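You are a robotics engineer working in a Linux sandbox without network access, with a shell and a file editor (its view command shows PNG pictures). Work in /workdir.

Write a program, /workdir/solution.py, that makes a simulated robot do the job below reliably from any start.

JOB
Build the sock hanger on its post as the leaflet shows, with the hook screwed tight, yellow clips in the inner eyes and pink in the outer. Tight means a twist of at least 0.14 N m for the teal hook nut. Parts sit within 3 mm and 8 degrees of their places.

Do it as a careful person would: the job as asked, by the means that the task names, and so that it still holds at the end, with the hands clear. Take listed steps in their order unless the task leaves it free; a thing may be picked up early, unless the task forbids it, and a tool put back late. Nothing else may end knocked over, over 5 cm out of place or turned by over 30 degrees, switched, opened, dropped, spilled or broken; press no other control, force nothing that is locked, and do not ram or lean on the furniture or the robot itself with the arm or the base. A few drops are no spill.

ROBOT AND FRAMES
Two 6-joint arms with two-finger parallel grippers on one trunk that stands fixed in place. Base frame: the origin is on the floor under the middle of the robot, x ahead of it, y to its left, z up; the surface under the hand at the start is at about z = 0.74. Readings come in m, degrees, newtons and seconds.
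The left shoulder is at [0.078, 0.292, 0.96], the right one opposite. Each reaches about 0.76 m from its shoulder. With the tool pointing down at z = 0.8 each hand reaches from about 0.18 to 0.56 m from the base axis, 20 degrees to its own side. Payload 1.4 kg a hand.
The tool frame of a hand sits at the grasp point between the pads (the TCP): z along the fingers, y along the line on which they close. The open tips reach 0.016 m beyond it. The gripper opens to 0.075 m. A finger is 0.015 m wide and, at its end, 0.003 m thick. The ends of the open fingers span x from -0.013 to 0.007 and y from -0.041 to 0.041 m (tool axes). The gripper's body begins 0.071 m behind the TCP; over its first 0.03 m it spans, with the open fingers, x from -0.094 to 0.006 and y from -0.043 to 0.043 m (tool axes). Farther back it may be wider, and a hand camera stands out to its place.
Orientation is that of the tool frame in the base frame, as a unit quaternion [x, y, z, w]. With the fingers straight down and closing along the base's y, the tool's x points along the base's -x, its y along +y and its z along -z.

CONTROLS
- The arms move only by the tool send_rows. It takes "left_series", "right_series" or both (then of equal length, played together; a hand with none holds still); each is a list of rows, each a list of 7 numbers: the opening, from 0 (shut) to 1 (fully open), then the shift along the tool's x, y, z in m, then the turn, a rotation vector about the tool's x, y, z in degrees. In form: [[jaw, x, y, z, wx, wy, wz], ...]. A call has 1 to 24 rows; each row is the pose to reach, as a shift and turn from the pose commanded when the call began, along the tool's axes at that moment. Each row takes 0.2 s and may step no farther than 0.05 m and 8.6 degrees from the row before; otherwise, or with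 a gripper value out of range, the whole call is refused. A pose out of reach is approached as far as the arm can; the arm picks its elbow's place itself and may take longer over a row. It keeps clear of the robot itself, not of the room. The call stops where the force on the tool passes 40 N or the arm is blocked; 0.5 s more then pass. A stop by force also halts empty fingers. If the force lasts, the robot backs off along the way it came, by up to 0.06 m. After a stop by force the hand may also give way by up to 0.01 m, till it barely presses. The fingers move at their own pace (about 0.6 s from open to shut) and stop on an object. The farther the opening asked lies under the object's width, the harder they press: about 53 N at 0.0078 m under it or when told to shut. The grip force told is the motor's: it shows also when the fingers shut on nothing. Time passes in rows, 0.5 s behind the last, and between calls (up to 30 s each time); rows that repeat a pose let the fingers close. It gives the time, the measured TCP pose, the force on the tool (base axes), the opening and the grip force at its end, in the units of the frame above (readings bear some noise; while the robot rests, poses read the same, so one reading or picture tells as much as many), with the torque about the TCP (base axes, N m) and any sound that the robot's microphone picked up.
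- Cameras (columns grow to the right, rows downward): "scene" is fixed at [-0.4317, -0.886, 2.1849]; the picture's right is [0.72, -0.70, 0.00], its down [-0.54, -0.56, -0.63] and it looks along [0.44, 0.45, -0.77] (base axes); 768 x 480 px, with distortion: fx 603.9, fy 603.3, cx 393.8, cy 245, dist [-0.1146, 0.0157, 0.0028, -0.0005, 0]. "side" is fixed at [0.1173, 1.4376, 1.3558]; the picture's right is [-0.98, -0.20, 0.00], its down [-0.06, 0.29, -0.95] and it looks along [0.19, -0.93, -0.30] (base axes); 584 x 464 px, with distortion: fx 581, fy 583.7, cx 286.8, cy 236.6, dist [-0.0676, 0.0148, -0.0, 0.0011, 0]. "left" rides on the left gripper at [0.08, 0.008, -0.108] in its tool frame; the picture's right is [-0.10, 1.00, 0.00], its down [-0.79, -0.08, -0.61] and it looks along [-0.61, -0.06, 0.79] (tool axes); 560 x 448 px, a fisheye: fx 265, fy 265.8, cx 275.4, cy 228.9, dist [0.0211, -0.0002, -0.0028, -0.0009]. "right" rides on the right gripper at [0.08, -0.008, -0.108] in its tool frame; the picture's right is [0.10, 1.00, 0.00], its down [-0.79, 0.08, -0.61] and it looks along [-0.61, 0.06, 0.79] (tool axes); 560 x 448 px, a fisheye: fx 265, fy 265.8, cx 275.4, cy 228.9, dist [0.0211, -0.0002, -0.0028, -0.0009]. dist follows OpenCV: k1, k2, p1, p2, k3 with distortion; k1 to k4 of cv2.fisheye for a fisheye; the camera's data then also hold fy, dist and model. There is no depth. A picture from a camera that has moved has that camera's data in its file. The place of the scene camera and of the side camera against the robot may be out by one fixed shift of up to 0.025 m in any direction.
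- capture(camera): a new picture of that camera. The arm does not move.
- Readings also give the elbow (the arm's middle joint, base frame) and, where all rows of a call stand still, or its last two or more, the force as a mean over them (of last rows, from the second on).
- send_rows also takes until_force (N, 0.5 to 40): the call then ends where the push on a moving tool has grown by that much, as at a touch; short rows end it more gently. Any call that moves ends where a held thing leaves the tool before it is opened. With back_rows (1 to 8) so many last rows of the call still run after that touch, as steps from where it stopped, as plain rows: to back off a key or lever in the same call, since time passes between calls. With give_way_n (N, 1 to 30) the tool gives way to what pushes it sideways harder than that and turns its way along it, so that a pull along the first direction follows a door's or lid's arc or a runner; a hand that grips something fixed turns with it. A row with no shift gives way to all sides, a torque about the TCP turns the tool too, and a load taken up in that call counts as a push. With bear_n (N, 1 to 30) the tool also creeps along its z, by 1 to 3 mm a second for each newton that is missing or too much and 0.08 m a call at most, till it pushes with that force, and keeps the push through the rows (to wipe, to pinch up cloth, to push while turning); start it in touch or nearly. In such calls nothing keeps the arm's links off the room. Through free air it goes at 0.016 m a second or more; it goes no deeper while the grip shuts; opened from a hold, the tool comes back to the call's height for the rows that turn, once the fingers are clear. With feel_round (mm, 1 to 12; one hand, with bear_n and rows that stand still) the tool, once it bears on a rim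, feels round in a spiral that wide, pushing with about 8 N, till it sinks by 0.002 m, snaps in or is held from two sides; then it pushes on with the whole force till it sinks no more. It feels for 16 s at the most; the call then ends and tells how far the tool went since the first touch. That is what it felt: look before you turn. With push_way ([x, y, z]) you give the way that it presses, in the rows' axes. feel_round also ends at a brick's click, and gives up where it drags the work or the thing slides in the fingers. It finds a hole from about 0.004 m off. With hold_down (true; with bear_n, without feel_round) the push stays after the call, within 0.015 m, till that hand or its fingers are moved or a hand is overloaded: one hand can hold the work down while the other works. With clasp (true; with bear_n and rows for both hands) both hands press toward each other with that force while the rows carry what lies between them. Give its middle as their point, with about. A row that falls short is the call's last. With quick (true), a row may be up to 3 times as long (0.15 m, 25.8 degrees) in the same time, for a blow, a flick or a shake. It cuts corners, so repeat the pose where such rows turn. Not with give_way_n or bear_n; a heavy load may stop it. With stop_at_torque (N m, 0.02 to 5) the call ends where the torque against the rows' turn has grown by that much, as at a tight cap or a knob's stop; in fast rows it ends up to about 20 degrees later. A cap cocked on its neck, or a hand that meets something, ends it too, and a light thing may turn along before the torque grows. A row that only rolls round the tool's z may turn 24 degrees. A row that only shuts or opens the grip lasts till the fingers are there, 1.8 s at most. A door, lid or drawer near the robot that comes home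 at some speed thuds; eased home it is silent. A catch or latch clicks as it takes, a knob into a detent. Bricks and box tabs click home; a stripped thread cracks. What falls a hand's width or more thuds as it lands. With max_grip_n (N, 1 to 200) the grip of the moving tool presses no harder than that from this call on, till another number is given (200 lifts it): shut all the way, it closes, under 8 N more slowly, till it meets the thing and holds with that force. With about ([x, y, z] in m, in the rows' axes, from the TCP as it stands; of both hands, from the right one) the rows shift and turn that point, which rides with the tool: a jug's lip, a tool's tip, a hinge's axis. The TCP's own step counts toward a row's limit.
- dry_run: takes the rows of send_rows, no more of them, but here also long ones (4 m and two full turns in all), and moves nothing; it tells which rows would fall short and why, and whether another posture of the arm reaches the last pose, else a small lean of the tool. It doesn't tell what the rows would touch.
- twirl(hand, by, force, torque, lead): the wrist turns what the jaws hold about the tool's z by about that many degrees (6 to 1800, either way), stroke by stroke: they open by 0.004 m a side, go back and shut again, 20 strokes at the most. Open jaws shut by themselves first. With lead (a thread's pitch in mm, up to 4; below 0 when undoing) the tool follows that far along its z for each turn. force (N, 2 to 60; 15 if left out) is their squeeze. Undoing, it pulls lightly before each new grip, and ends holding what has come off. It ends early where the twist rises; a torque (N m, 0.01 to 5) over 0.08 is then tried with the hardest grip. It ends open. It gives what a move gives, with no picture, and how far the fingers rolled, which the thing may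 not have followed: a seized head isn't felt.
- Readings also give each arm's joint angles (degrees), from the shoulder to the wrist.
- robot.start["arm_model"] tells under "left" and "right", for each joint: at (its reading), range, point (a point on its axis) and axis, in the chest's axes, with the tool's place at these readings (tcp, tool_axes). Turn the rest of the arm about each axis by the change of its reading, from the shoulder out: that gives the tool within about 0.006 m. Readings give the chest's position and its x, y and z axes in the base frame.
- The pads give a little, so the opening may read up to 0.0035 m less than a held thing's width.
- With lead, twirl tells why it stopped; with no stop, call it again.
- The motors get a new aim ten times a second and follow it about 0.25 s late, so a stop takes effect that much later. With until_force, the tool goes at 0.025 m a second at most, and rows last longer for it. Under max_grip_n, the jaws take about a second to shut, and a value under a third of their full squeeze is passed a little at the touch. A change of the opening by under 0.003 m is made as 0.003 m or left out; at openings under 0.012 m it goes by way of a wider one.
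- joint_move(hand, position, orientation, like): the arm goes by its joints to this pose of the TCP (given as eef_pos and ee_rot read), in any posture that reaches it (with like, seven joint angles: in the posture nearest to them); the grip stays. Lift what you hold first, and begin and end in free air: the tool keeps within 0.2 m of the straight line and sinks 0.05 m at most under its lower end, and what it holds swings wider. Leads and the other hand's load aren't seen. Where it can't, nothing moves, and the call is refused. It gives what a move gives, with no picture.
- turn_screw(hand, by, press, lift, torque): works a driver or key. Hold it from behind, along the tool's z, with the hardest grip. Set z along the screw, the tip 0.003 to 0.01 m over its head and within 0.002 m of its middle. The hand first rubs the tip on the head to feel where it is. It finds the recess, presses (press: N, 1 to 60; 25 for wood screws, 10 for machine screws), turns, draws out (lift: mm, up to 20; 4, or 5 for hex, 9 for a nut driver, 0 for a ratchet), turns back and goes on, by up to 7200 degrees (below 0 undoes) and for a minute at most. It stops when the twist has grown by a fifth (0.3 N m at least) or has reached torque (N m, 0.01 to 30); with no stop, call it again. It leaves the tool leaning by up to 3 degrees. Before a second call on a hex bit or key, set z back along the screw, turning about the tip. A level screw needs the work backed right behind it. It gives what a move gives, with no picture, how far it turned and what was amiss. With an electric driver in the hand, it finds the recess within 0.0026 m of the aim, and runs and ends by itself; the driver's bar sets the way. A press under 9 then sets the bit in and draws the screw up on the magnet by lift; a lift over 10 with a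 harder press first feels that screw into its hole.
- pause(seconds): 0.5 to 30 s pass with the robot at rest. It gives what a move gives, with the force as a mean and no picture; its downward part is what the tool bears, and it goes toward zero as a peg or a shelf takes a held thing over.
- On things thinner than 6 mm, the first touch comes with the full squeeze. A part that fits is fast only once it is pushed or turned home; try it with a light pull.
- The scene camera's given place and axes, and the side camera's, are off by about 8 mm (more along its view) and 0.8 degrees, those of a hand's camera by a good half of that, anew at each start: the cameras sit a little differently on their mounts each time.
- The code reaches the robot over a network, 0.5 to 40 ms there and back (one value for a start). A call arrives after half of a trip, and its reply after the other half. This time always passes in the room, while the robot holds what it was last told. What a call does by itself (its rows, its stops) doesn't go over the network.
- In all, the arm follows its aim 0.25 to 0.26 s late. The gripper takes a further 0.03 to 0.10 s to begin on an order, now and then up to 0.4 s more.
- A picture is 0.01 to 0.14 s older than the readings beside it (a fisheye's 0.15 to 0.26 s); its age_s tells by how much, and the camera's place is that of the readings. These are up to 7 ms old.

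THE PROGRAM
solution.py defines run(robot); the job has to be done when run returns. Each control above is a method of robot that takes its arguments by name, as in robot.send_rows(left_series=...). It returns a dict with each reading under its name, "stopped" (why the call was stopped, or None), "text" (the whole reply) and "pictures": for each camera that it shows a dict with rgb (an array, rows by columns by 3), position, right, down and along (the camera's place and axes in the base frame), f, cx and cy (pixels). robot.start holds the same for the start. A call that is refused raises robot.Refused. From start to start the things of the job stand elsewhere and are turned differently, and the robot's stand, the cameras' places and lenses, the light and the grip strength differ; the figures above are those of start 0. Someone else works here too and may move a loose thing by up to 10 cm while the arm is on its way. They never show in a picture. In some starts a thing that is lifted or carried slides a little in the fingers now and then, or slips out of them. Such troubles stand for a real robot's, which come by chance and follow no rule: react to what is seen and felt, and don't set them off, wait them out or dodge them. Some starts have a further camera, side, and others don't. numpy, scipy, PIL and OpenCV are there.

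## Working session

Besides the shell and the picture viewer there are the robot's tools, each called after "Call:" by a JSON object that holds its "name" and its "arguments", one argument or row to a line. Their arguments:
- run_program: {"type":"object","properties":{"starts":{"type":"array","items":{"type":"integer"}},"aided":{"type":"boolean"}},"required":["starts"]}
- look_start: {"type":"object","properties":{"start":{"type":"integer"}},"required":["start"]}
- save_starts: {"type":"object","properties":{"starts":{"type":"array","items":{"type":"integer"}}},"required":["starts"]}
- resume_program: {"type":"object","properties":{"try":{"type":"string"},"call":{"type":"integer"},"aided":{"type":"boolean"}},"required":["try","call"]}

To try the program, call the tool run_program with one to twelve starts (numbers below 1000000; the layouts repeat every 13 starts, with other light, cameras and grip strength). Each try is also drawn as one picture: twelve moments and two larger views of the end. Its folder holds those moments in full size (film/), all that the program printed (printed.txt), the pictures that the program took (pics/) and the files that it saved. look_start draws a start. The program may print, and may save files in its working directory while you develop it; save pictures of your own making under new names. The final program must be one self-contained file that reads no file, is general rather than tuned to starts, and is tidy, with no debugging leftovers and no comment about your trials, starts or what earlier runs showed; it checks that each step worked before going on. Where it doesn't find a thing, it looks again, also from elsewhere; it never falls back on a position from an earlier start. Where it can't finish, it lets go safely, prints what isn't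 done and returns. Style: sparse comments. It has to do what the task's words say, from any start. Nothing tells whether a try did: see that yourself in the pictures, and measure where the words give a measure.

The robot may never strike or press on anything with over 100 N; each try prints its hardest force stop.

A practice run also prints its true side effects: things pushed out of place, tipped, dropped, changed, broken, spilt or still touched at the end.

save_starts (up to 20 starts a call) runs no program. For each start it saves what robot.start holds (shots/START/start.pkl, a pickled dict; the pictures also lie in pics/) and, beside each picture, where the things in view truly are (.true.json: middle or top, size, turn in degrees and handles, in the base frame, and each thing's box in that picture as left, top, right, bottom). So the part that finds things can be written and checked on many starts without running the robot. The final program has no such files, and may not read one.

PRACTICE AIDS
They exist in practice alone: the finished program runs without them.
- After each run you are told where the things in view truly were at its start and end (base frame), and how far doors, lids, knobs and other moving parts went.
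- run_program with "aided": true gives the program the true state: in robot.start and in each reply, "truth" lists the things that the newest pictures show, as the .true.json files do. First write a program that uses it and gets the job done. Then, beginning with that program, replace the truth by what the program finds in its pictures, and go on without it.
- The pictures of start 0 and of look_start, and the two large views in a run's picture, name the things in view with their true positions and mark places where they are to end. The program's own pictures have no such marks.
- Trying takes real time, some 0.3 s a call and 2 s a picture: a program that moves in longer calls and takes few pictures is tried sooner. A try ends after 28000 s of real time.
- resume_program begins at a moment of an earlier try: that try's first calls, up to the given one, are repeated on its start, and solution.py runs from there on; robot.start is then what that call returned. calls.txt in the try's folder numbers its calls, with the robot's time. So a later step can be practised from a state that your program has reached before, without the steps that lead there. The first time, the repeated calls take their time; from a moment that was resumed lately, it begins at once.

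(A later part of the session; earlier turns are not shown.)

```bash
cd /workdir; cat src/d_view.py dims.py; cat dims.json finger.json
```

```text
from b_solids import *


# ---------------------------------------------------------------- pictures

PAINT = np.array([[120, 120, 120], [135, 127, 122], [205, 170, 125], [225, 225, 230], [45, 165, 175],
                  [230, 200, 40], [235, 135, 190], [30, 30, 33], [100, 100, 110]], float)


def tint(rgb):
    """Hue and saturation, and a little of the brightness: a measure that shade hardly changes."""
    light = rgb.mean(-1, keepdims=True)
    return (rgb - light) / (light + 25) + 0.05 * np.log(light + 25)


def contrast_table():
    """For each pair of colours, the mix of tints that steps by about one between them."""
    step = tint(PAINT)[:, None] - tint(PAINT)[None]
    for pair in ((WHITE, GREY), (BLACK, GREY), (BLACK, WHITE), (BLACK, ROOM)):
        for a, b in (pair, pair[::-1]):
            step[a, b] = step[a, b].mean()
    step[STEEL] = step[:, STEEL] = 0
    for colour in (GREY, WOOD, WHITE):
        step[colour, ROOM] = step[ROOM, colour] = 0
    return step / np.maximum((step ** 2).sum(-1, keepdims=True), 1e-9)


CONTRAST = contrast_table()


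class View:
    """One picture with its lens and the pose of its camera."""

    def __init__(self, picture):
        self.rgb = np.asarray(picture["rgb"], np.float32)
        self.focal = np.array([picture["f"], picture.get("fy", picture["f"])])
        self.middle = np.array([picture["cx"], picture["cy"]])
        self.dist = np.asarray(picture.get("dist", np.zeros(5)), float)
        self.fisheye = picture.get("model") == "fisheye"
        axes = np.column_stack([picture[name] for name in ("right", "down", "along")])
        self.pose = frame(picture["position"], Rotation.from_matrix(axes).as_matrix())

    def bent(self, angle):
        return angle * np.polyval(np.r_[self.dist[3::-1], 1], angle ** 2)

    def pixels(self, local):
        if self.fisheye:
            side = np.hypot(local[..., :1], local[..., 1:2]) + 1e-12
            flat = local[..., :2] / side * self.bent(np.minimum(np.arctan2(side, local[..., 2:]), 1.6))
        else:
            flat = np.clip(local[..., :2] / np.maximum(local[..., 2:], 1e-3), -1.2, 1.2)
            flat = flat * np.polyval([self.dist[1], self.dist[0], 1], (flat ** 2).sum(-1, keepdims=True))
        return flat * self.focal + self.middle

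    def project(self, points):
        return self.pixels((points - self.pose[:3, 3]) @ self.pose[:3, :3])

    def rays(self, pixels):
        flat = (pixels - self.middle) / self.focal
        size = np.linalg.norm(flat, axis=-1, keepdims=True) + 1e-12
        true = size.copy()
        for _ in range(5):
            true += size - (self.bent(true) if self.fisheye
                            else true * np.polyval([self.dist[1], self.dist[0], 1], true ** 2))
        angle = true if self.fisheye else np.arctan(true)
        return np.concatenate([flat / size * np.sin(angle), np.cos(angle)], axis=-1) @ self.pose[:3, :3].T

    def on_level(self, pixels, z):
        rays = self.rays(pixels)
        return self.pose[:3, 3] + rays * ((z - self.pose[2, 3]) / np.minimum(rays[..., 2:], -1e-3))

    def inside(self, pixels, margin=4):
        ok = ((pixels > margin) & (pixels < np.array(self.rgb.shape[1::-1]) - 1 - margin)).all(-1)
        if self.fisheye:
            ok &= np.linalg.norm(pixels - self.middle, axis=-1) < 1.06 * self.focal[0] - margin
        return ok

    def sample(self, pixels, image=None):
        pixels = pixels.astype(np.float32)
        return cv2.remap(self.rgb if image is None else image, pixels[..., 0], pixels[..., 1], cv2.INTER_LINEAR,
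                         borderMode=cv2.BORDER_REPLICATE)


class Outline:
    """The visible outline of some of a scene's items, with the picture's edge strength across it."""

    def __init__(self, view, scene, indices, span, most=900):
        self.view, self.span = view, span
        eye = view.pose[:3, 3]
        found = []
        for i in indices:
            shape, T = scene.items[i]
            sight = shape.edges[:, 0] - apply(inv(T), eye)
            keep = np.nonzero((sight * shape.edges[:, 2]).sum(1) * (sight * shape.edges[:, 3]).sum(1) < 0)[0]
            edges = shape.edges[keep] @ T[:3, :3].T
            edges[:, 0] += T[:3, 3]
            found.append((edges, shape.edge_colour[keep], np.full(len(keep), i), keep))
        edges, colour, item, number = map(np.concatenate, zip(*found))
        points = edges[:, 0]
        pixels = view.project(points)
        normal = unit(view.project(points + 1e-4 * edges[:, 1]) - pixels)[:, ::-1] * [1, -1]
        outward = view.project(points + 1e-4 * (edges[:, 2] + edges[:, 3])) - pixels
        normal *= np.sign((normal * outward).sum(1))[:, None]
        keep = np.nonzero(view.inside(pixels))[0]
        keep = keep[::max(1, len(keep) // (2 * most))]
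        probes = pixels[keep] + np.array([-0.3, -2.0, 0.6, 2.5])[:, None, None] * normal[keep]
        depth, seen, _ = (a.reshape(4, -1) for a in scene.cast(eye, view.rays(probes.reshape(-1, 2))))
        distance = np.linalg.norm(points[keep] - eye, axis=1)
        clear = ((seen[0] == colour[keep]) & (seen[1] == seen[0]) & (seen[2] == seen[3])
                 & (depth[0] > distance - 6 * MM) & (depth[2] > distance - 6 * MM)
                 & CONTRAST[colour[keep], seen[2]].any(1))
        keep, self.beyond = keep[clear], seen[2][clear]
        self.points, self.pixels, self.normal = points[keep], pixels[keep], normal[keep]
        self.item, self.colour, self.number = item[keep], colour[keep], number[keep]
        self.offsets = np.arange(-span, span + 0.01, 0.5 if span < 8 else 1.0)
        self.strength, self.steep = self.profiles() if len(keep) else np.zeros((2, 0, len(self.offsets)))

    def profiles(self):
        """Across the outline: how far the colours step the expected way, and how steeply they change at all."""
        step = self.offsets[1] - self.offsets[0]
        taps = np.arange(-6, 7) * step
        offsets = np.arange(-self.span + taps[0], self.span - taps[0] + 0.01, step)
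        spots = self.pixels[:, None] + offsets[:, None] * self.normal[:, None]
        across = self.normal[:, None, ::-1] * [0.9, -0.9]
        colours = (self.view.sample(spots + across) + self.view.sample(spots - across)) / 2

        def slope(values, width):
            kernel = -taps * np.exp(-0.5 * (taps / width) ** 2)
            return np.lib.stride_tricks.sliding_window_view(values, len(taps), axis=1) @ (kernel / kernel[:6].sum())

        strength = slope(np.einsum("nkc,nc->nk", tint(colours), CONTRAST[self.colour, self.beyond]), 1.3)
        change = slope(colours, 0.3 + 0.8 * step)
        steep = np.linalg.norm(change - 0.6 * change.mean(-1, keepdims=True), axis=-1)
        return strength * self.view.inside(spots[:, 6:-6], 2), steep

    def slopes(self, origin):
        """Pixels that each point moves outward for a shift of the item and a turn about the origin."""
        shift = np.stack([((self.view.project(self.points + 1e-5 * e) - self.pixels) * self.normal).sum(1) / 1e-5
                          for e in np.eye(3)], axis=1)
        return np.hstack([shift, np.cross(self.points - origin, shift)])

    def matches(self, expected, width):
        """Offset of the best edge near the expected one, and how well it shows."""
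        before, steep, after = self.steep[:, :-2], self.steep[:, 1:-1], self.steep[:, 2:]
        trust = ((steep >= before) & (steep > after)) * np.clip(self.strength[:, 1:-1] / 0.3 - 0.3, 0, 1)
        near = np.exp(-0.5 * ((self.offsets[1:-1] - expected[:, None]) / width) ** 2)
        best = np.arange(len(steep)), (trust * np.sqrt(steep) * near).argmax(1)
        curve = np.minimum(before[best] - 2 * steep[best] + after[best], -1e-9)
        fine = np.clip(0.5 * (before[best] - after[best]) / curve, -0.5, 0.5)
        return self.offsets[1:-1][best[1]] + fine * (self.offsets[1] - self.offsets[0]), trust[best]


def best_overlay(outlines, slopes, mean, cover, tries=1200):
    """The step that lays the outlines best on edges, searched within the given spread."""
    rng = np.random.default_rng(0)
    weight = np.linalg.inv(cover)
    J = np.concatenate(slopes)
    offsets = outlines[0].offsets
    strength = np.clip(np.concatenate([o.strength for o in outlines]), -0.1, 0.5).astype(np.float32)
    pick = rng.permutation(len(J))[:260]
    J, strength = J[pick], np.pad(strength[pick], ((0, 0), (1, 1)))
    steps = rng.multivariate_normal(mean, cover, 2 * tries)
    for blur in (4.0, 3.0, 2.0, 1.5, 1.0):
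        soft = cv2.GaussianBlur(strength, (0, 1), blur) * math.sqrt(blur)
        k = np.clip((steps @ J.T - offsets[0]) / (offsets[1] - offsets[0]) + 1.5, 0, len(offsets) + 1).astype(int)
        score = soft[np.arange(len(J)), k].mean(1) - 0.001 * ((steps - mean) @ weight * (steps - mean)).sum(1)
        best = steps[np.argsort(-score)[:30]]
        jitter = np.linalg.inv(J.T @ J / len(J) / (0.6 * blur) ** 2 + 4 * weight)
        steps = best[rng.integers(30, size=tries)] + rng.multivariate_normal(0 * mean, jitter, tries)
    return best[0]


def settle(outlines, slopes, mean, cover, step, widths):
    """Robust least squares for the step; also its covariance and the share of the outline that was found."""
    J, weight = np.concatenate(slopes), np.linalg.inv(cover)
    noise = 0.5 ** 2 * (1 + len(J) / 60)
    for width in widths:
        offset, trust = map(np.concatenate, zip(*(o.matches(s @ step, width) for o, s in zip(outlines, slopes))))
        for _ in range(3):
            w = trust * np.maximum(1 - ((offset - J @ step) / (1.5 * width)) ** 2, 0) ** 2
            information = J.T @ (J * w[:, None]) / noise + weight
            step = np.linalg.solve(information, J.T @ (w * offset) / noise + weight @ mean)
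    return step, np.linalg.inv(information), (trust > 0) & (abs(offset - J @ step) < 1.2)


def spread(shift, turn):
    """Covariance of a pose from its deviations in mm and degrees."""
    return np.diag(np.r_[np.ones(3) * shift * MM, np.ones(3) * turn * DEG] ** 2)


class Fit:
    def __init__(self, pose, cover, hits):
        self.pose, self.cover, self.count = pose, cover, int(hits.sum())
        self.share = hits.mean() if len(hits) else 0.0


def align(trace, prior, cover, sign=1, start=None):
    """The pose, near the prior, at which trace(pose, span) gives outlines that lie on the pictures' edges."""
    pose = prior if start is None else start
    fit = Fit(pose, cover, np.zeros(0, bool))
    for span in (30, 6, 3):
        outlines = trace(pose, span)
        slopes = [sign * o.slopes(pose[:3, 3]) for o in outlines]
        if sum(map(len, slopes)) < 8:
            return Fit(pose, cover, np.zeros(0, bool))
        mean, step = gap(prior, pose), np.zeros(6)
        if span == 30:
            step = best_overlay(outlines, slopes, mean, cover)
        step, posterior, hits = settle(outlines, slopes, mean, cover, step, {30: (3, 2), 6: (3, 2, 1.5), 3: (1.5, 1)}[span])
        pose = nudged(pose, step)
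        fit = Fit(pose, posterior, hits)
    return fit
import sys; sys.path.insert(0,'/workdir/src')
from d_view import *
import json,os
D=dict(bx0=-170,bx1=130,by=410,bz=749,inset=5,mz=749.6,post=20,postz=805,pr=110,pw=5,pl=5,pz=813,
 rx0=-95,rx1=15,rw=15,ry0=-392,ry1=-180,rz=817,rt=8,leg=10,
 lx0=-120,lx1=-30,lw=4,ly0=180,ly1=390,lz=759,dx=65,dy=235,dr=28.5,db=5,dz0=757,dz1=765,nx=65,ny=325,nr=3.3,nz=765,
 hr=29,hz0=805,hz1=813,hz2=822,hs=8,sr=4,sz=847,gr=2.7,gd=21,gz=820,
 ax=-142.5,aw=7.5,ah=7.5,ab=3.5,e1=68,e2=122,er=13,eb=8.5,at=10,
 cr=11,ch=14,sk=7,sl=12,cw=6,cd=4,cl=60,cw2=4)
if os.path.exists('/workdir/dims.json'): D.update(json.load(open('/workdir/dims.json')))
class P: 
    def __init__(s,d): s.__dict__.update(d)
def board(d):
    p=P(d);S=[box(WOOD,(p.bx0,p.bx1),(-p.by,p.by),(740,p.bz),step=.0093),
      box(GREY,(p.bx0+p.inset,p.bx1-p.inset),(-p.by+p.inset,p.by-p.inset),(p.mz-.5,p.mz),step=.0093),
      box(WOOD,(-p.post,p.post),(-p.post,p.post),(p.mz,p.postz))]
    for k in range(4): S.append(box(WOOD,(p.pr-p.pl,p.pr+p.pl),(-p.pw,p.pw),(p.mz,p.pz),spin(EZ,(45+90*k)*DEG)))
    for x in (p.rx0,p.rx1):
        S.append(box(WOOD,(x-p.rw,x+p.rw),(p.ry0,p.ry1),(p.rz-p.rt,p.rz),step=.006))
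        for y in ((p.ry0,p.ry0+p.leg),(p.ry1-p.leg,p.ry1)): S.append(box(WOOD,(x-p.rw,x+p.rw),y,(p.mz,p.rz-p.rt)))
    for x in (p.lx0,p.lx1): S.append(box(WOOD,(x-p.lw,x+p.lw),(p.ly0,p.ly1),(p.mz,p.lz),step=.006))
    S+=[upright(WOOD,p.nx,p.ny,p.mz,p.nz,p.nr),upright(WOOD,p.dx,p.dy,p.mz,p.nz,p.nr)]
    return Shape(S)
def hub(d):
    p=P(d);S=[upright(WHITE,0,0,p.hz0,p.hz1,p.hr),upright(STEEL,0,0,p.hz1,p.sz,p.sr)]
    for k in range(4):
        T=spin(EZ,(45+90*k)*DEG);a=math.asin(p.hs/p.hr)
        pts=[(p.hs,p.hs)]+[(p.hr*math.cos(t),p.hr*math.sin(t)) for t in np.linspace(a,math.pi/2-a,7)]
        S.append(hull(WHITE,apply(T,np.array([(x,y,z) for x,y in pts for z in (p.hz1,p.hz2)])*MM)))
        c=apply(T,[p.gd,0,0]);S.append(upright(WHITE,c[0],c[1],p.hz1,p.gz,p.gr))
    return Shape(S)
def arm(d):
    p=P(d);w=(-p.aw,p.aw);z=(0,p.at)
    return Shape([box(TEAL,(0,p.ah-p.ab),w,z),upright(TEAL,p.ah,0,0,p.at,p.ab*1.5,p.ab),box(TEAL,(p.ah+p.ab,p.e1-p.eb),w,z),
      box(TEAL,(p.ah-p.ab,p.ah+p.ab),(p.ab,p.aw),z),box(TEAL,(p.ah-p.ab,p.ah+p.ab),(-p.aw,-p.ab),z),
      upright(TEAL,p.e1,0,0,p.at,p.er,p.eb),box(TEAL,(p.e1+p.eb,p.e2-p.eb),w,z),upright(TEAL,p.e2,0,0,p.at,p.er,p.eb)])
def disc(d):
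    p=P(d);return Shape([upright(WHITE,0,0,0,p.dz1-p.dz0,p.dr,p.db)])
def clip(d,c):
    p=P(d);return Shape([upright(c,0,0,0,p.ch,p.cr),upright(c,0,0,-p.sl,0,p.sk),
       hull(c,np.array([(x*p.cw,y*p.cd,-p.sl) for x in(-1,1) for y in(-1,1)]+[(x*p.cw2,y*p.cd,-p.cl) for x in(-1,1) for y in(-1,1)])*MM)])
TABLE=Shape([box(WOOD,(-200,220),(-470,470),(700,740),step=1)])
def layout0(d,B):
    p=P(d);A=arm(d);it=[(board(d),B),(hub(d),B),(disc(d),B@frame(np.array([p.dx,p.dy,p.dz0])*MM))]
    for k in range(4): it.append((A,B@frame(np.array([p.ax,199+57*k,p.lz])*MM)))
    C={c:clip(d,c) for c in(YELLOW,PINK)}
    for i,x in enumerate((p.rx0,p.rx1)):
        for k in range(4): it.append((C[(YELLOW,PINK)[(i+k)%2]],B@frame(np.array([x,-205-54*k,p.rz])*MM)@spin(EZ,math.pi/2)))
    return it
def draw(view,outs,scale=2,crop=None):
    im=cv2.resize(view.rgb[...,::-1].astype(np.uint8),None,fx=scale,fy=scale,interpolation=cv2.INTER_CUBIC)
    for o in outs:
        if not len(o.pixels): continue
        off,tr=o.matches(np.zeros(len(o.pixels)),1.5)
        for px,f,t in zip(o.pixels,off,tr):
            c=tuple(int(round(v*8)) for v in (px+.5)*scale-.5)
            cv2.circle(im,c,10,(0,200,0) if t>0 and abs(f)<1 else (0,0,255),-1,cv2.LINE_AA,3)
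    return im if crop is None else im[crop[1]*scale:crop[3]*scale,crop[0]*scale:crop[2]*scale]
{"bx0": -170, "bx1": 130, "by": 410, "bz": 748.6, "inset": 5.1, "mz": 749, "post": 20, "postz": 811, "pr": 105, "pw": 5, "pl": 6, "pz": 817, "rx0": -95, "rx1": 15, "rw": 14, "ry0": -397, "ry1": -175, "rz": 817, "rt": 8, "leg": 10, "lx0": -118, "lx1": -28, "lw": 4, "ly0": 175, "ly1": 395, "lz": 759, "dx": 65, "dy": 235, "dr": 28.5, "db": 5.0, "dz0": 757, "dz1": 765, "nx": 65, "ny": 335, "nr": 3.5, "nz": 760, "hr": 29, "hz0": 811, "hz1": 817, "hz2": 826, "hs": 7.6, "sr": 4, "sz": 847, "gr": 2.7, "gd": 21.0, "gz": 820.0, "ax": -142.5, "aw": 7, "ah": 7.5, "ab": 3.3, "e1": 62.4, "e2": 122.4, "er": 13, "eb": 8.6, "at": 10, "cr": 10.8, "ch": 13, "sk": 8.2, "sl": 10, "cw": 6.2, "cd": 4.3, "cl": 59.5, "cw2": 4}{"xb": 7, "t0": 2.877258578721512, "t1": 6.270008599195007, "t2": 12.413864297467686, "t3": 20.275956467963464, "t4": 23.350820854330227, "x0": -5.51489952168253, "x4": -85, "g": 0.5, "h": 6.02820958516269, "z0": 16, "z1": -9.115523539928672, "z2": -27, "z3": -47.48762238284073, "z4": -58, "xc": 9.452911958204291}
```

```bash
cd /workdir; cat solution.py ba.py t4.py t6.py mont.py
```

```text
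import sys; sys.path.insert(0,'/workdir/src')
from a_geom import *
import pickle,time
def run(robot):
    LOG=[]
    cmd={h:forward(h,read_joints(robot.start,h)) for h in HANDS};jaw={'left':1,'right':1}
    tr=robot.start['truth'];B=np.array([t for t in tr if 'board' in t['name']][0]['centre'])+[.02,0,0];B[2]=0
    def go(h,T,j=None,tag='',cams=None,hold=2):
        if j is not None: jaw[h]=j
        if slack(inverse(h,T))<0: return
        D=inv(cmd[h])@T;w=rotvec(D[:3,:3])/DEG
        n=int(max(1,np.ceil(np.linalg.norm(D[:3,3])/.035),np.ceil(np.linalg.norm(w)/8)))
        rows=[[jaw[h]]+list(D[:3,3]*k/n)+list(w*k/n) for k in list(range(1,n+1))+[n]*min(hold,24-n)]
        r=robot.send_rows(**{h+'_series':rows});cmd[h]=T
        pics={c:robot.capture(camera=c)['pictures'][c] for c in ([h] if cams is None else cams)}
        LOG.append(dict(h=h,cmd=T,r={k:v for k,v in r.items() if k!='pictures'},pics=pics,tag=tag))
    tp=lambda p,a=0,b=0,c=0:tool_pose(p,a*DEG,b*DEG,c*DEG)
    go('right',tp([.33,-.4,1.0]),cams=[])
    for j in (1,.7,.4,.15): go('right',tp(B+[-.02,-.1,.9],0,5),j,'jaw')
    go('right',tp(B+[0,-.05,.95],20,40),1,'leaflet');go('right',tp(B+[-.05,-.25,.95],-60,40),1,'leaflet')
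    n=np.array([t for t in tr if 'nut' in t['name']][0]['centre']);n[2]=.84
    for j in (1,.7,.4,.15): go('left',tp([B[0]-.06,n[1],.86],0,5),j,'jaw')
    for a,b,c in ((0,25,0),(50,25,-25),(-50,25,25),(-10,40,0)): go('left',tp(n,a,b,c),1,'nut')
    go('left',tp([B[0]-.06,B[1]+.27,.93],-90,15),1,'side')
    for a,b,j in ((0,0,.05),(0,30,.05),(10,15,.05)):
        go('right',tp([B[0]-.10,B[1]+.15,.87],a,b),j,'side',['left','right'],4)
    pickle.dump(LOG,open('log.pkl','wb'))
from dims import *
from scipy.spatial import cKDTree
def world_edges(items):
    out=[]
    for s,T in items:
        e=s.edges@T[:3,:3].T;e[:,0]+=T[:3,3];out.append(e)
    return out
def key(e): return np.hstack([e[:,0]*1000,(e[:,2]+e[:,3])*3])
def bundle(D,build,views,extra,free,rounds=((6,4),(6,3),(6,2),(3,1.5),(3,1.2),(3,1)),fixcam=False,sig={},campri=None,group=None,which=None,prior=None):
    """build(D)->items; extra(i,view)->occluders"""
    group=group or list(range(len(views)))
    D=dict(D);D0=dict(D);nb=9;bias=np.zeros(nb)
    for span,width in rounds:
        it=build(D);E=world_edges(it);dE=[np.zeros((len(e),len(free),3)) for e in E]
        for j,n in enumerate(free):
            d=dict(D);d[n]+=.002;E2=world_edges(build(d))
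            for i,(e,e2) in enumerate(zip(E,E2)):
                if e.shape==e2.shape and np.array_equal(e,e2): continue
                _,k=cKDTree(key(e2)).query(key(e));de=(e2[k,0]-e[:,0])/.002
                de[np.linalg.norm(de,axis=1)>.02]=0;dE[i][:,j]=de
        rows=[];nv=max(group)+1;N=len(free)+nb+6*nv
        data=[]
        for i,v in enumerate(views):
            w=list(range(len(it))) if which is None else which(i)
            o=Outline(v,Scene([it[k] for k in w]+extra(i,v)),range(len(w)),span,2000);o.item=np.array(w)[o.item];i=group[i]
            if len(o.points)<5: continue
            S=o.slopes(v.pose[:3,3]);J=np.zeros((len(S),N))
            dp=np.array([dE[a][b] for a,b in zip(o.item,o.number)])
            J[:,:len(free)]=np.einsum('nkj,nj->nk',dp,S[:,:3])
            J[np.arange(len(S)),len(free)+o.colour]+=1;J[np.arange(len(S)),len(free)+o.beyond]-=1
            if not fixcam: J[:,len(free)+nb+6*i:len(free)+nb+6*i+6]=-S
            data.append((o,J))
        x=np.zeros(N);x[len(free):len(free)+nb]=bias
        W=np.r_[[1/sig.get(n,5)**2 for n in free],np.ones(nb)*3000,np.tile(1/np.diag(campri if campri is not None else spread(20,5)),nv)];W[len(free)+GREY]=1e6
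        m=np.r_[[D0[n]-D[n] for n in free],np.zeros(N-len(free))]
        if prior is not None:
            for i,v in enumerate(views): m[len(free)+nb+6*group[i]:][:6]=gap(prior[i],v.pose)
        for _ in range(4):
            A=np.diag(W);b=W*m;rs=[]
            for o,J in data:
                off,tr=o.matches(J@x,width);r=off-J@x;w=tr*np.maximum(1-(r/1.5/width)**2,0)**2
                A=A+J.T@(J*w[:,None]);b=b+J.T@(w*off);rs.append(r[w>.1])
            x=np.linalg.solve(A,b)
        for j,n in enumerate(free): D[n]+=x[j]
        bias=x[len(free):len(free)+nb]
        for i,v in enumerate(views): v.pose=nudged(v.pose,x[len(free)+nb+6*group[i]:][:6])
        rs=np.concatenate(rs);print('rms %.3f n %d of %d'%(rs.std(),len(rs),sum(len(J) for _,J in data)),bias.round(2))
    sd=np.sqrt(np.diag(np.linalg.inv(A)))
    print(' '.join('%s=%.2f%s'%(n,D[n],'(%.1f)'%sd[j] if sd[j]>.3 else '') for j,n in enumerate(free)))
    return D
from ba import *
import pickle,glob
from mont import mont
np.set_printoptions(precision=2,suppress=True,linewidth=170)
F=dict(xb=7,t0=1.8,t1=4.5,t2=14,t3=22,t4=25,x0=0,x4=-85,g=0.5,h=0.5,z0=16,z1=-2,z2=-27,z3=-47,z4=-58,xc=7)
def finger(d,s):
    z=[d[f'z{k}'] for k in range(5)];f=[(z[0]-a)/(z[0]-z[4]) for a in z]
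    lev=[[(d['xb']+f[k]*(d['xc']-d['xb']),s*y,z[k]) for y in (f[k]*d['g'],d[f't{k}'])]+[(d['x0']+f[k]*(d['x4']-d['x0']),s*(f[k]*d['h']+y),z[k]) for y in (0,2)] for k in range(5)]
    return Shape([hull(BLACK,np.array(lev[k]+lev[k+1])*MM,.002) for k in range(4)])
def nominal(h):
    s=1 if h=='left' else -1
    R=Rotation.from_matrix(np.array([[-.1*s,.995,0],[-.788,-.079*s,-.611],[-.608,-.061*s,.792]]).T).as_matrix()
    return frame([.08,.008*s,-.108],R)
V=[];G=[];W=[];H=[];Ms={h:[] for h in HANDS};ids={}
def add(pic,r,h,key):
    v=View(pic);Ms[h].append(inv(forward(h,read_joints(r,h)))@v.pose);V.append(v);G.append(ids.setdefault((key,h),len(ids)));W.append(r[h+'_width']);H.append(h)
for f in sorted(glob.glob('shots/*/start.pkl')):
    st=pickle.load(open(f,'rb'))
    for h in HANDS: add(st['pictures'][h],st,h,int(f.split('/')[1]))
for l in pickle.load(open('runs/004_start0/log.pkl','rb')): add(l['c']['pictures'][l['h']],l['r'],l['h'],0)
for l in pickle.load(open('runs/005_start2/log.pkl','rb')):
    for h,p in l['pics'].items(): add(p,l['r'],h,2)
NM={h:frame(np.mean([M[:3,3] for M in Ms[h]],0),Rotation.from_matrix([M[:3,:3] for M in Ms[h]]).mean().as_matrix()) for h in HANDS}
for h in (): print(NM[h][:3,3]*1000,Rotation.from_matrix(NM[h][:3,:3]).as_euler('ZYZ',degrees=True),NM[h][:3,:3].T.ravel().round(4).tolist())
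ws=sorted({round(w,3) for w in W});print(ws)
def build(d):
    a,b=finger(d,1),finger(d,-1);return [x for w in ws for x in ((a,frame([0,w/2,0])),(b,frame([0,-w/2,0])))]
which=lambda i:[2*ws.index(round(W[i],3))+k for k in(0,1)]
BODY=Shape([box(BLACK,(-94,8),(-70,70),(-200,-57))]);ex=lambda i,v:[(BODY,np.eye(4))]
it=build(F);first={}
for i,v in enumerate(V):
    def trace(pose,span):
        v.pose=pose;return [Outline(v,Scene([it[k] for k in which(i)]+ex(i,v)),[0,1],span)]
    if G[i] not in first: first[G[i]]=align(trace,NM[H[i]],spread(3,.35),-1).pose
    v.pose=first[G[i]]
F=bundle(F,build,V,ex,[k for k in F if k not in('xb','z0','z4','g','x4','z2')],group=G,which=which,prior=[NM[h] for h in H],campri=spread(3,.35)*3,rounds=((7,4),(6,3),(6,2),(3,1.5),(3,1.2),(3,1)))
g=np.array([gap(V[G.index(k)].pose,NM[H[G.index(k)]]) for k in range(len(ids))])/([MM]*3+[DEG]*3);print(g.mean(0),g.std(0));print(g[:4])
it=build(F);json.dump(F,open('finger.json','w'))
mont([draw(V[i],[Outline(V[i],Scene([it[k] for k in which(i)]+ex(i,V[i])),[0,1],3)],3,(90,170,470,370))for i in (0,3,49,50)],'v/a.png',2,.8)
from dims import *
import pickle
from scipy.optimize import least_squares
np.set_printoptions(precision=2,suppress=True,linewidth=170)
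data=pickle.load(open('cal.pkl','rb'))
def grav(h,q):
    F=chain(h,q);ax=[f[:3,:3]@a for f,a in zip(F,AXES)];o=[f[:3,3] for f in F]
    m=[(1,1.3,(o[1]+o[2])/2),(2,1.0,(o[2]+o[3])/2),(3,.45,o[4]),(5,.9,apply(F[6],[-.044,0,-.1]))]
    return np.array([sum(ax[j]@np.cross(c-o[j],[0,0,-9.81*w]) for k,w,c in m if k>=j) for j in range(6)])
for (s,h),d in data.items():
    d=[x for x in d if x['share']>.8];M=frame(np.mean([x['M'][:3,3] for x in d],0),d[0]['M'][:3,:3])
    g=np.array([grav(h,x['q']) for x in d]);sg=np.array([np.clip((x['cmd']-x['q'])/DEG/.2,-1,1) for x in d])
    for name in ('off','off+grav','off+grav+play','off+grav+play+base','off+grav+play+gain','off+grav+play+sgng'):
        def res(p,raw=False):
            R=[]
            for x,gi,si in zip(d,g,sg):
                q=x['q']+p[6:12]*DEG+('grav' in name)*p[12:18]*gi*DEG+('play' in name)*p[18:24]*si*DEG+('gain' in name)*p[24:30]*DEG*x['q']+('sgng' in name)*p[24:30]*DEG*np.tanh(gi/.1)
                T=forward(h,q)
                if 'base' in name: T=nudged(frame(SHOULDER[h]),p[24:30]*np.r_[[MM]*3,[DEG]*3])@frame(-SHOULDER[h])@T
                C=T@nudged(M,p[:6]*np.r_[[MM]*3,[DEG]*3])
                e=gap(x['cam']@inv(M),C@inv(M))/np.r_[[MM]*3,[DEG]*3];R.append(e)
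            R=np.array(R)
            return R if raw else np.r_[(R*[1,1,1,4,4,4]).ravel(),p[:6]/[4,4,4,.5,.5,.5]*.5,p[6:]*.15]
        r=least_squares(res,np.zeros(30));print(s,h,len(d),name,res(r.x,True).std(0),r.x[24:] if name.count('+')>2 else '')
        if name=='off+grav+play': print(r.x[:24].reshape(4,6))
import cv2,sys,glob,numpy as np,os
def mont(files,out,cols=3,scale=1.0,crop=None):
    ims=[]
    for f in files:
        im=cv2.imread(f) if isinstance(f,str) else f
        if crop: im=im[crop[1]:crop[3],crop[0]:crop[2]]
        im=cv2.resize(im,None,fx=scale,fy=scale,interpolation=cv2.INTER_CUBIC if scale>1 else cv2.INTER_AREA)
        if isinstance(f,str): cv2.putText(im,os.path.basename(f)[:-4],(4,16),0,.55,(0,0,255),2)
        ims.append(im)
    H=max(i.shape[0] for i in ims);W=max(i.shape[1] for i in ims)
    ims=[np.pad(i,((0,H-i.shape[0]),(0,W-i.shape[1]),(0,0))) for i in ims]
    while len(ims)%cols: ims.append(np.zeros_like(ims[0]))
    cv2.imwrite(out,np.vstack([np.hstack(ims[i:i+cols]) for i in range(0,len(ims),cols)]))
if __name__=='__main__':
    mont(sys.argv[3:],'/workdir/v/a.png',int(sys.argv[1]),float(sys.argv[2]))
```

```bash
cd /workdir; cat v/all.txt | head -150; ls runs/006_start1 runs/006_start1/pics
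```

```text
== start 0 ['scene', 'right', 'left', 'side'] [0.2854, 0.1779, 1.0251] [0.3679, -0.4875, 0.8863] [-0.0001, 0.0, 0.96]
    brown work board [0.405, -0.16, 0.778] [0.82, 0.3, 0.077] -90.0 0 [0.74, 0.817]
    hanger hub [0.425, -0.16, 0.82] [0.058, 0.058, 0.054] -90.0 0 [0.793, 0.847]
    pink sock clip [0.33, -0.527, 0.794] [0.022, 0.022, 0.074] -90.0 0 [0.757, 0.831]
    pink sock clip [0.33, -0.419, 0.794] [0.022, 0.022, 0.074] -90.0 0 [0.757, 0.831]
    pink sock clip [0.44, -0.473, 0.794] [0.022, 0.022, 0.074] -90.0 0 [0.757, 0.831]
    pink sock clip [0.44, -0.365, 0.794] [0.022, 0.022, 0.074] -90.0 0 [0.757, 0.831]
    teal hanger arm [0.35, 0.039, 0.764] [0.135, 0.026, 0.01] 0.0 0 [0.759, 0.769]
    teal hanger arm [0.35, 0.096, 0.764] [0.135, 0.026, 0.01] 0.0 0 [0.759, 0.769]
    teal hanger arm [0.35, 0.153, 0.764] [0.135, 0.026, 0.01] 0.0 0 [0.759, 0.769]
    teal hanger arm [0.35, 0.21, 0.764] [0.135, 0.026, 0.01] 0.0 0 [0.759, 0.769]
    teal hook nut [0.466, 0.224, 0.759] [0.049, 0.028, 0.081] 94.0 100 [0.737, 0.781]
    white clamp disc [0.49, 0.075, 0.761] [0.054, 0.057, 0.008] -90.0 0 [0.757, 0.765]
    yellow sock clip [0.33, -0.473, 0.794] [0.022, 0.022, 0.074] -90.0 0 [0.757, 0.831]
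    yellow sock clip [0.33, -0.365, 0.794] [0.022, 0.022, 0.074] -90.0 0 [0.757, 0.831]
    yellow sock clip [0.44, -0.527, 0.794] [0.022, 0.022, 0.074] -90.0 0 [0.757, 0.831]
    yellow sock clip [0.44, -0.419, 0.794] [0.022, 0.022, 0.074] -90.0 0 [0.757, 0.831]
== start 1 ['scene', 'right', 'left', 'side'] [0.256, 0.0991, 1.026] [0.2494, -0.4758, 1.0264] [-0.0002, 0.0001, 0.9598]
    brown work board [0.505, -0.26, 0.778] [0.82, 0.3, 0.077] -90.0 0 [0.74, 0.817]
    hanger hub [0.525, -0.26, 0.82] [0.058, 0.058, 0.054] -90.0 0 [0.793, 0.847]
    pink sock clip [0.43, -0.627, 0.794] [0.022, 0.022, 0.074] -90.0 0 [0.757, 0.831]
    pink sock clip [0.43, -0.519, 0.794] [0.022, 0.022, 0.074] -90.0 0 [0.757, 0.831]
    pink sock clip [0.54, -0.573, 0.794] [0.022, 0.022, 0.074] -90.0 0 [0.757, 0.831]
    pink sock clip [0.54, -0.465, 0.794] [0.022, 0.022, 0.074] -90.0 0 [0.757, 0.831]
    teal hanger arm [0.45, -0.061, 0.764] [0.135, 0.026, 0.01] 0.0 0 [0.759, 0.769]
    teal hanger arm [0.45, -0.004, 0.764] [0.135, 0.026, 0.01] 0.0 0 [0.759, 0.769]
    teal hanger arm [0.45, 0.053, 0.764] [0.135, 0.026, 0.01] 0.0 0 [0.759, 0.769]
    teal hanger arm [0.45, 0.11, 0.764] [0.135, 0.026, 0.01] 0.0 0 [0.759, 0.769]
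    teal hook nut [0.388, 0.184, 0.753] [0.049, 0.028, 0.081] -152.0 105 [0.728, 0.778]
    white clamp disc [0.59, -0.025, 0.761] [0.054, 0.057, 0.008] -90.0 0 [0.757, 0.765]
    yellow sock clip [0.414, -0.428, 0.794] [0.022, 0.022, 0.074] 141.0 1 [0.756, 0.831]
    yellow sock clip [0.43, -0.573, 0.794] [0.022, 0.022, 0.074] -90.0 0 [0.757, 0.831]
    yellow sock clip [0.54, -0.519, 0.794] [0.022, 0.022, 0.074] -90.0 0 [0.757, 0.831]
    yellow sock clip [0.566, -0.63, 0.757] [0.022, 0.022, 0.074] -117.0 83 [0.742, 0.772]
== start 2 ['scene', 'right', 'left', 'side'] [0.2558, 0.1025, 1.0257] [0.2684, -0.4563, 1.0234] [-0.0001, 0.0, 0.9599]
    brown work board [0.505, -0.21, 0.778] [0.82, 0.3, 0.077] -90.0 0 [0.74, 0.817]
    hanger hub [0.525, -0.21, 0.82] [0.058, 0.058, 0.054] -90.0 0 [0.793, 0.847]
    pink sock clip [0.43, -0.577, 0.794] [0.022, 0.022, 0.074] -90.0 0 [0.757, 0.831]
    pink sock clip [0.43, -0.469, 0.794] [0.022, 0.022, 0.074] -90.0 0 [0.757, 0.831]
    pink sock clip [0.54, -0.523, 0.794] [0.022, 0.022, 0.074] -90.0 0 [0.757, 0.831]
    pink sock clip [0.584, -0.417, 0.757] [0.022, 0.022, 0.074] -55.0 83 [0.742, 0.772]
    teal hanger arm [0.45, -0.011, 0.764] [0.135, 0.026, 0.01] 0.0 0 [0.759, 0.769]
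    teal hanger arm [0.45, 0.046, 0.764] [0.135, 0.026, 0.01] 0.0 0 [0.759, 0.769]
    teal hanger arm [0.45, 0.103, 0.764] [0.135, 0.026, 0.01] 0.0 0 [0.759, 0.769]
    teal hanger arm [0.45, 0.16, 0.764] [0.135, 0.026, 0.01] 0.0 0 [0.759, 0.769]
    teal hook nut [0.628, 0.137, 0.762] [0.049, 0.028, 0.081] -60.0 92 [0.737, 0.787]
    white clamp disc [0.59, 0.025, 0.761] [0.054, 0.057, 0.008] -90.0 0 [0.757, 0.765]
    yellow sock clip [0.407, -0.511, 0.757] [0.022, 0.022, 0.074] 28.0 83 [0.742, 0.772]
    yellow sock clip [0.438, -0.308, 0.757] [0.022, 0.022, 0.074] 117.0 84 [0.74, 0.774]
    yellow sock clip [0.514, -0.576, 0.757] [0.022, 0.022, 0.074] 134.0 83 [0.742, 0.772]
    yellow sock clip [0.54, -0.469, 0.794] [0.022, 0.022, 0.074] -90.0 0 [0.757, 0.831]
== start 3 ['scene', 'right', 'left', 'side'] [0.2735, 0.1914, 1.0252] [0.2805, -0.4323, 1.0209] [0.0001, -0.0002, 0.9599]
    brown work board [0.505, -0.16, 0.778] [0.82, 0.3, 0.077] -90.0 0 [0.74, 0.817]
    hanger hub [0.525, -0.16, 0.82] [0.058, 0.058, 0.054] -90.0 0 [0.793, 0.847]
    pink sock clip [0.43, -0.419, 0.794] [0.022, 0.022, 0.074] -90.0 0 [0.757, 0.831]
    pink sock clip [0.455, -0.523, 0.757] [0.022, 0.022, 0.074] 167.0 83 [0.742, 0.772]
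    pink sock clip [0.54, -0.473, 0.794] [0.022, 0.022, 0.074] -90.0 0 [0.757, 0.831]
    pink sock clip [0.564, -0.342, 0.757] [0.022, 0.022, 0.074] -15.0 83 [0.742, 0.772]
    teal hanger arm [0.45, 0.039, 0.764] [0.135, 0.026, 0.01] 0.0 0 [0.759, 0.769]
    teal hanger arm [0.45, 0.096, 0.764] [0.135, 0.026, 0.01] 0.0 0 [0.759, 0.769]
    teal hanger arm [0.45, 0.153, 0.764] [0.135, 0.026, 0.01] 0.0 0 [0.759, 0.769]
    teal hanger arm [0.45, 0.21, 0.764] [0.135, 0.026, 0.01] 0.0 0 [0.759, 0.769]
    teal hook nut [0.628, 0.169, 0.759] [0.049, 0.028, 0.081] -55.0 100 [0.737, 0.781]
    white clamp disc [0.59, 0.075, 0.761] [0.054, 0.057, 0.008] -90.0 0 [0.757, 0.765]
    yellow sock clip [0.43, -0.473, 0.794] [0.022, 0.022, 0.074] -90.0 0 [0.757, 0.831]
    yellow sock clip [0.451, -0.363, 0.757] [0.022, 0.022, 0.074] 149.0 83 [0.742, 0.772]
    yellow sock clip [0.54, -0.527, 0.794] [0.022, 0.022, 0.074] -90.0 0 [0.757, 0.831]
    yellow sock clip [0.54, -0.419, 0.794] [0.022, 0.022, 0.074] -90.0 0 [0.757, 0.831]
== start 4 ['scene', 'right', 'left', 'side'] [0.2889, 0.173, 1.0256] [0.3898, -0.2997, 0.8854] [-0.0, -0.0001, 0.9602]
    brown work board [0.405, -0.16, 0.778] [0.82, 0.3, 0.077] -90.0 0 [0.74, 0.817]
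    hanger hub [0.425, -0.16, 0.82] [0.058, 0.058, 0.054] -90.0 0 [0.793, 0.847]
    pink sock clip [0.33, -0.527, 0.794] [0.022, 0.022, 0.074] -90.0 0 [0.757, 0.831]
    pink sock clip [0.359, -0.417, 0.757] [0.022, 0.022, 0.074] 88.0 83 [0.742, 0.772]
    pink sock clip [0.47, -0.357, 0.757] [0.022, 0.022, 0.074] -59.0 83 [0.742, 0.772]
    pink sock clip [0.476, -0.473, 0.757] [0.022, 0.022, 0.074] 162.0 83 [0.742, 0.772]
    teal hanger arm [0.35, 0.039, 0.764] [0.135, 0.026, 0.01] 0.0 0 [0.759, 0.769]
    teal hanger arm [0.35, 0.096, 0.764] [0.135, 0.026, 0.01] 0.0 0 [0.759, 0.769]
    teal hanger arm [0.35, 0.153, 0.764] [0.135, 0.026, 0.01] 0.0 0 [0.759, 0.769]
    teal hanger arm [0.35, 0.21, 0.764] [0.135, 0.026, 0.01] 0.0 0 [0.759, 0.769]
    teal hook nut [0.567, 0.117, 0.755] [0.049, 0.028, 0.081] 102.0 107 [0.726, 0.785]
    white clamp disc [0.49, 0.075, 0.761] [0.054, 0.057, 0.008] -90.0 0 [0.757, 0.765]
    yellow sock clip [0.33, -0.473, 0.794] [0.022, 0.022, 0.074] -90.0 0 [0.757, 0.831]
    yellow sock clip [0.33, -0.365, 0.794] [0.022, 0.022, 0.074] -90.0 0 [0.757, 0.831]
    yellow sock clip [0.44, -0.527, 0.794] [0.022, 0.022, 0.074] -90.0 0 [0.757, 0.831]
    yellow sock clip [0.457, -0.423, 0.792] [0.022, 0.022, 0.074] -101.0 17 [0.753, 0.831]
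== start 5 ['scene', 'right', 'left', 'side'] [0.3072, 0.2976, 1.0242] [0.2306, -0.4966, 1.0229] [0.0001, 0.0001, 0.9599]
    brown work board [0.455, -0.31, 0.778] [0.82, 0.3, 0.077] -90.0 0 [0.74, 0.817]
    hanger hub [0.475, -0.31, 0.82] [0.058, 0.058, 0.054] -90.0 0 [0.793, 0.847]
    pink sock clip [0.38, -0.677, 0.794] [0.022, 0.022, 0.074] -90.0 0 [0.757, 0.831]
    pink sock clip [0.38, -0.569, 0.794] [0.022, 0.022, 0.074] -90.0 0 [0.757, 0.831]
    pink sock clip [0.49, -0.515, 0.794] [0.022, 0.022, 0.074] -90.0 0 [0.757, 0.831]
    pink sock clip [0.516, -0.617, 0.757] [0.022, 0.022, 0.074] -94.0 83 [0.742, 0.772]
    teal hanger arm [0.4, -0.111, 0.764] [0.135, 0.026, 0.01] 0.0 0 [0.759, 0.769]
    teal hanger arm [0.4, -0.054, 0.764] [0.135, 0.026, 0.01] 0.0 0 [0.759, 0.769]
    teal hanger arm [0.4, 0.003, 0.764] [0.135, 0.026, 0.01] 0.0 0 [0.759, 0.769]
    teal hanger arm [0.4, 0.06, 0.764] [0.135, 0.026, 0.01] 0.0 0 [0.759, 0.769]
    teal hook nut [0.586, 0.082, 0.754] [0.049, 0.028, 0.081] -89.0 91 [0.739, 0.768]
    white clamp disc [0.54, -0.075, 0.761] [0.054, 0.057, 0.008] -90.0 0 [0.757, 0.765]
    yellow sock clip [0.354, -0.516, 0.757] [0.022, 0.022, 0.074] -120.0 83 [0.742, 0.772]
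    yellow sock clip [0.38, -0.623, 0.794] [0.022, 0.022, 0.074] -90.0 0 [0.757, 0.831]
    yellow sock clip [0.49, -0.677, 0.794] [0.022, 0.022, 0.074] -90.0 0 [0.757, 0.831]
    yellow sock clip [0.49, -0.569, 0.794] [0.022, 0.022, 0.074] -90.0 0 [0.757, 0.831]
== start 6 ['scene', 'right', 'left', 'side'] [0.2641, 0.066, 1.0252] [0.2499, -0.4804, 1.0234] [0.0001, -0.0, 0.96]
    brown work board [0.405, -0.26, 0.778] [0.82, 0.3, 0.077] -90.0 0 [0.74, 0.817]
    hanger hub [0.425, -0.26, 0.82] [0.058, 0.058, 0.054] -90.0 0 [0.793, 0.847]
    pink sock clip [0.309, -0.615, 0.757] [0.022, 0.022, 0.074] -106.0 83 [0.742, 0.772]
    pink sock clip [0.33, -0.519, 0.794] [0.022, 0.022, 0.074] -90.0 0 [0.757, 0.831]
    pink sock clip [0.44, -0.573, 0.794] [0.022, 0.022, 0.074] -90.0 0 [0.757, 0.831]
    pink sock clip [0.44, -0.465, 0.794] [0.022, 0.022, 0.074] -90.0 0 [0.757, 0.831]
    teal hanger arm [0.35, -0.061, 0.764] [0.135, 0.026, 0.01] 0.0 0 [0.759, 0.769]
    teal hanger arm [0.35, -0.004, 0.764] [0.135, 0.026, 0.01] 0.0 0 [0.759, 0.769]
    teal hanger arm [0.35, 0.053, 0.764] [0.135, 0.026, 0.01] 0.0 0 [0.759, 0.769]
    teal hanger arm [0.35, 0.11, 0.764] [0.135, 0.026, 0.01] 0.0 0 [0.759, 0.769]
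    teal hook nut [0.461, 0.146, 0.754] [0.049, 0.028, 0.081] 42.0 91 [0.739, 0.768]
    white clamp disc [0.49, -0.025, 0.761] [0.054, 0.057, 0.008] -90.0 0 [0.757, 0.765]
    yellow sock clip [0.33, -0.465, 0.794] [0.022, 0.022, 0.074] -90.0 0 [0.757, 0.831]
    yellow sock clip [0.357, -0.579, 0.757] [0.022, 0.022, 0.074] 118.0 83 [0.742, 0.772]
    yellow sock clip [0.44, -0.627, 0.794] [0.022, 0.022, 0.074] -90.0 0 [0.757, 0.831]
    yellow sock clip [0.44, -0.519, 0.794] [0.022, 0.022, 0.074] -90.0 0 [0.757, 0.831]
== start 7 ['scene', 'right', 'left', 'side'] [0.2617, 0.0861, 1.0257] [0.2483, -0.4762, 1.0233] [-0.0002, -0.0, 0.96]
    brown work board [0.455, -0.26, 0.778] [0.82, 0.3, 0.077] -90.0 0 [0.74, 0.817]
    hanger hub [0.475, -0.26, 0.82] [0.058, 0.058, 0.054] -90.0 0 [0.793, 0.847]
    pink sock clip [0.38, -0.627, 0.794] [0.022, 0.022, 0.074] -90.0 0 [0.757, 0.831]
    pink sock clip [0.38, -0.519, 0.794] [0.022, 0.022, 0.074] -90.0 0 [0.757, 0.831]
    pink sock clip [0.49, -0.573, 0.794] [0.022, 0.022, 0.074] -90.0 0 [0.757, 0.831]
    pink sock clip [0.49, -0.465, 0.794] [0.022, 0.022, 0.074] -90.0 0 [0.757, 0.831]
    teal hanger arm [0.4, -0.061, 0.764] [0.135, 0.026, 0.01] 0.0 0 [0.759, 0.769]
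    teal hanger arm [0.4, -0.004, 0.764] [0.135, 0.026, 0.01] 0.0 0 [0.759, 0.769]
    teal hanger arm [0.4, 0.053, 0.764] [0.135, 0.026, 0.01] 0.0 0 [0.759, 0.769]
    teal hanger arm [0.4, 0.11, 0.764] [0.135, 0.026, 0.01] 0.0 0 [0.759, 0.769]
    teal hook nut [0.513, 0.127, 0.759] [0.049, 0.028, 0.081] -33.0 100 [0.737, 0.781]
    white clamp disc [0.54, -0.025, 0.761] [0.054, 0.057, 0.008] -90.0 0 [0.757, 0.765]
    yellow sock clip [0.38, -0.573, 0.794] [0.022, 0.022, 0.074] -90.0 0 [0.757, 0.831]
    yellow sock clip [0.38, -0.465, 0.794] [0.022, 0.022, 0.074] -90.0 0 [0.757, 0.831]
    yellow sock clip [0.49, -0.627, 0.794] [0.022, 0.022, 0.074] -90.0 0 [0.757, 0.831]
    yellow sock clip [0.49, -0.519, 0.794] [0.022, 0.022, 0.074] -90.0 0 [0.757, 0.831]
== start 8 ['scene', 'right', 'left', 'side'] [0.253, 0.1093, 1.0257] [0.2529, -0.4747, 1.0245] [-0.0001, -0.0, 0.9601]
    brown work board [0.505, -0.26, 0.778] [0.82, 0.3, 0.077] -90.0 0 [0.74, 0.817]
    hanger hub [0.525, -0.26, 0.82] [0.058, 0.058, 0.054] -90.0 0 [0.793, 0.847]
    pink sock clip [0.43, -0.627, 0.794] [0.022, 0.022, 0.074] -90.0 0 [0.757, 0.831]
    pink sock clip [0.455, -0.513, 0.757] [0.022, 0.022, 0.074] 151.0 83 [0.742, 0.772]
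    pink sock clip [0.54, -0.573, 0.794] [0.022, 0.022, 0.074] -90.0 0 [0.757, 0.831]
    pink sock clip [0.54, -0.465, 0.794] [0.022, 0.022, 0.074] -90.0 0 [0.757, 0.831]
    teal hanger arm [0.45, -0.061, 0.764] [0.135, 0.026, 0.01] 0.0 0 [0.759, 0.769]
    teal hanger arm [0.45, -0.004, 0.764] [0.135, 0.026, 0.01] 0.0 0 [0.759, 0.769]
    teal hanger arm [0.45, 0.053, 0.764] [0.135, 0.026, 0.01] 0.0 0 [0.759, 0.769]
    teal hanger arm [0.45, 0.11, 0.764] [0.135, 0.026, 0.01] 0.0 0 [0.759, 0.769]
    teal hook nut [0.491, 0.168, 0.751] [0.049, 0.028, 0.081] -87.0 96 [0.727, 0.776]
    white clamp disc [0.59, -0.025, 0.761] [0.054, 0.057, 0.008] -90.0 0 [0.757, 0.765]
    yellow sock clip [0.43, -0.573, 0.794] [0.022, 0.022, 0.074] -90.0 0 [0.757, 0.831]
runs/006_start1:
calls.txt
film
film.png
log.pkl
pics
printed.txt
solution.py

runs/006_start1/pics:
000_left.json
000_left.png
000_right.json
000_right.png
000_scene.json
000_scene.png
000_side.json
000_side.png
003_right.json
003_right.png
006_right.json
006_right.png
008_right.json
008_right.png
010_right.json
010_right.png
012_right.json
012_right.png
015_right.json
015_right.png
017_left.json
017_left.png
019_left.json
019_left.png
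022_left.json
022_left.png
024_left.json
024_left.png
026_left.json
026_left.png
029_left.json
029_left.png
031_left.json
031_left.png
034_left.json
034_left.png
036_left.json
036_left.png
037_right.json
037_right.png
040_left.json
040_left.png
041_right.json
041_right.png
043_left.json
043_left.png
044_right.json
044_right.png
```

View /workdir/start0/pics/000_scene.png

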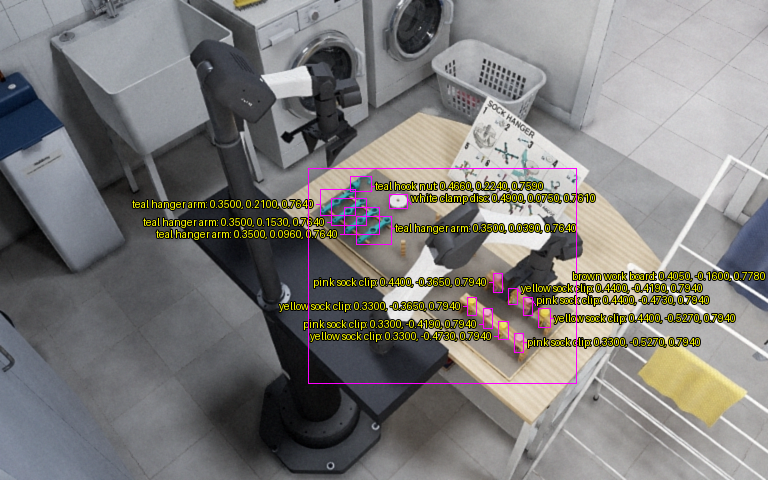

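```bash
cd /workdir; python3 mont.py 3 1 runs/006_start1/pics/{012_right,015_right,024_left,026_left,029_left,031_left,034_left,036_left,040_left}.png
```

```text
(no output)
```

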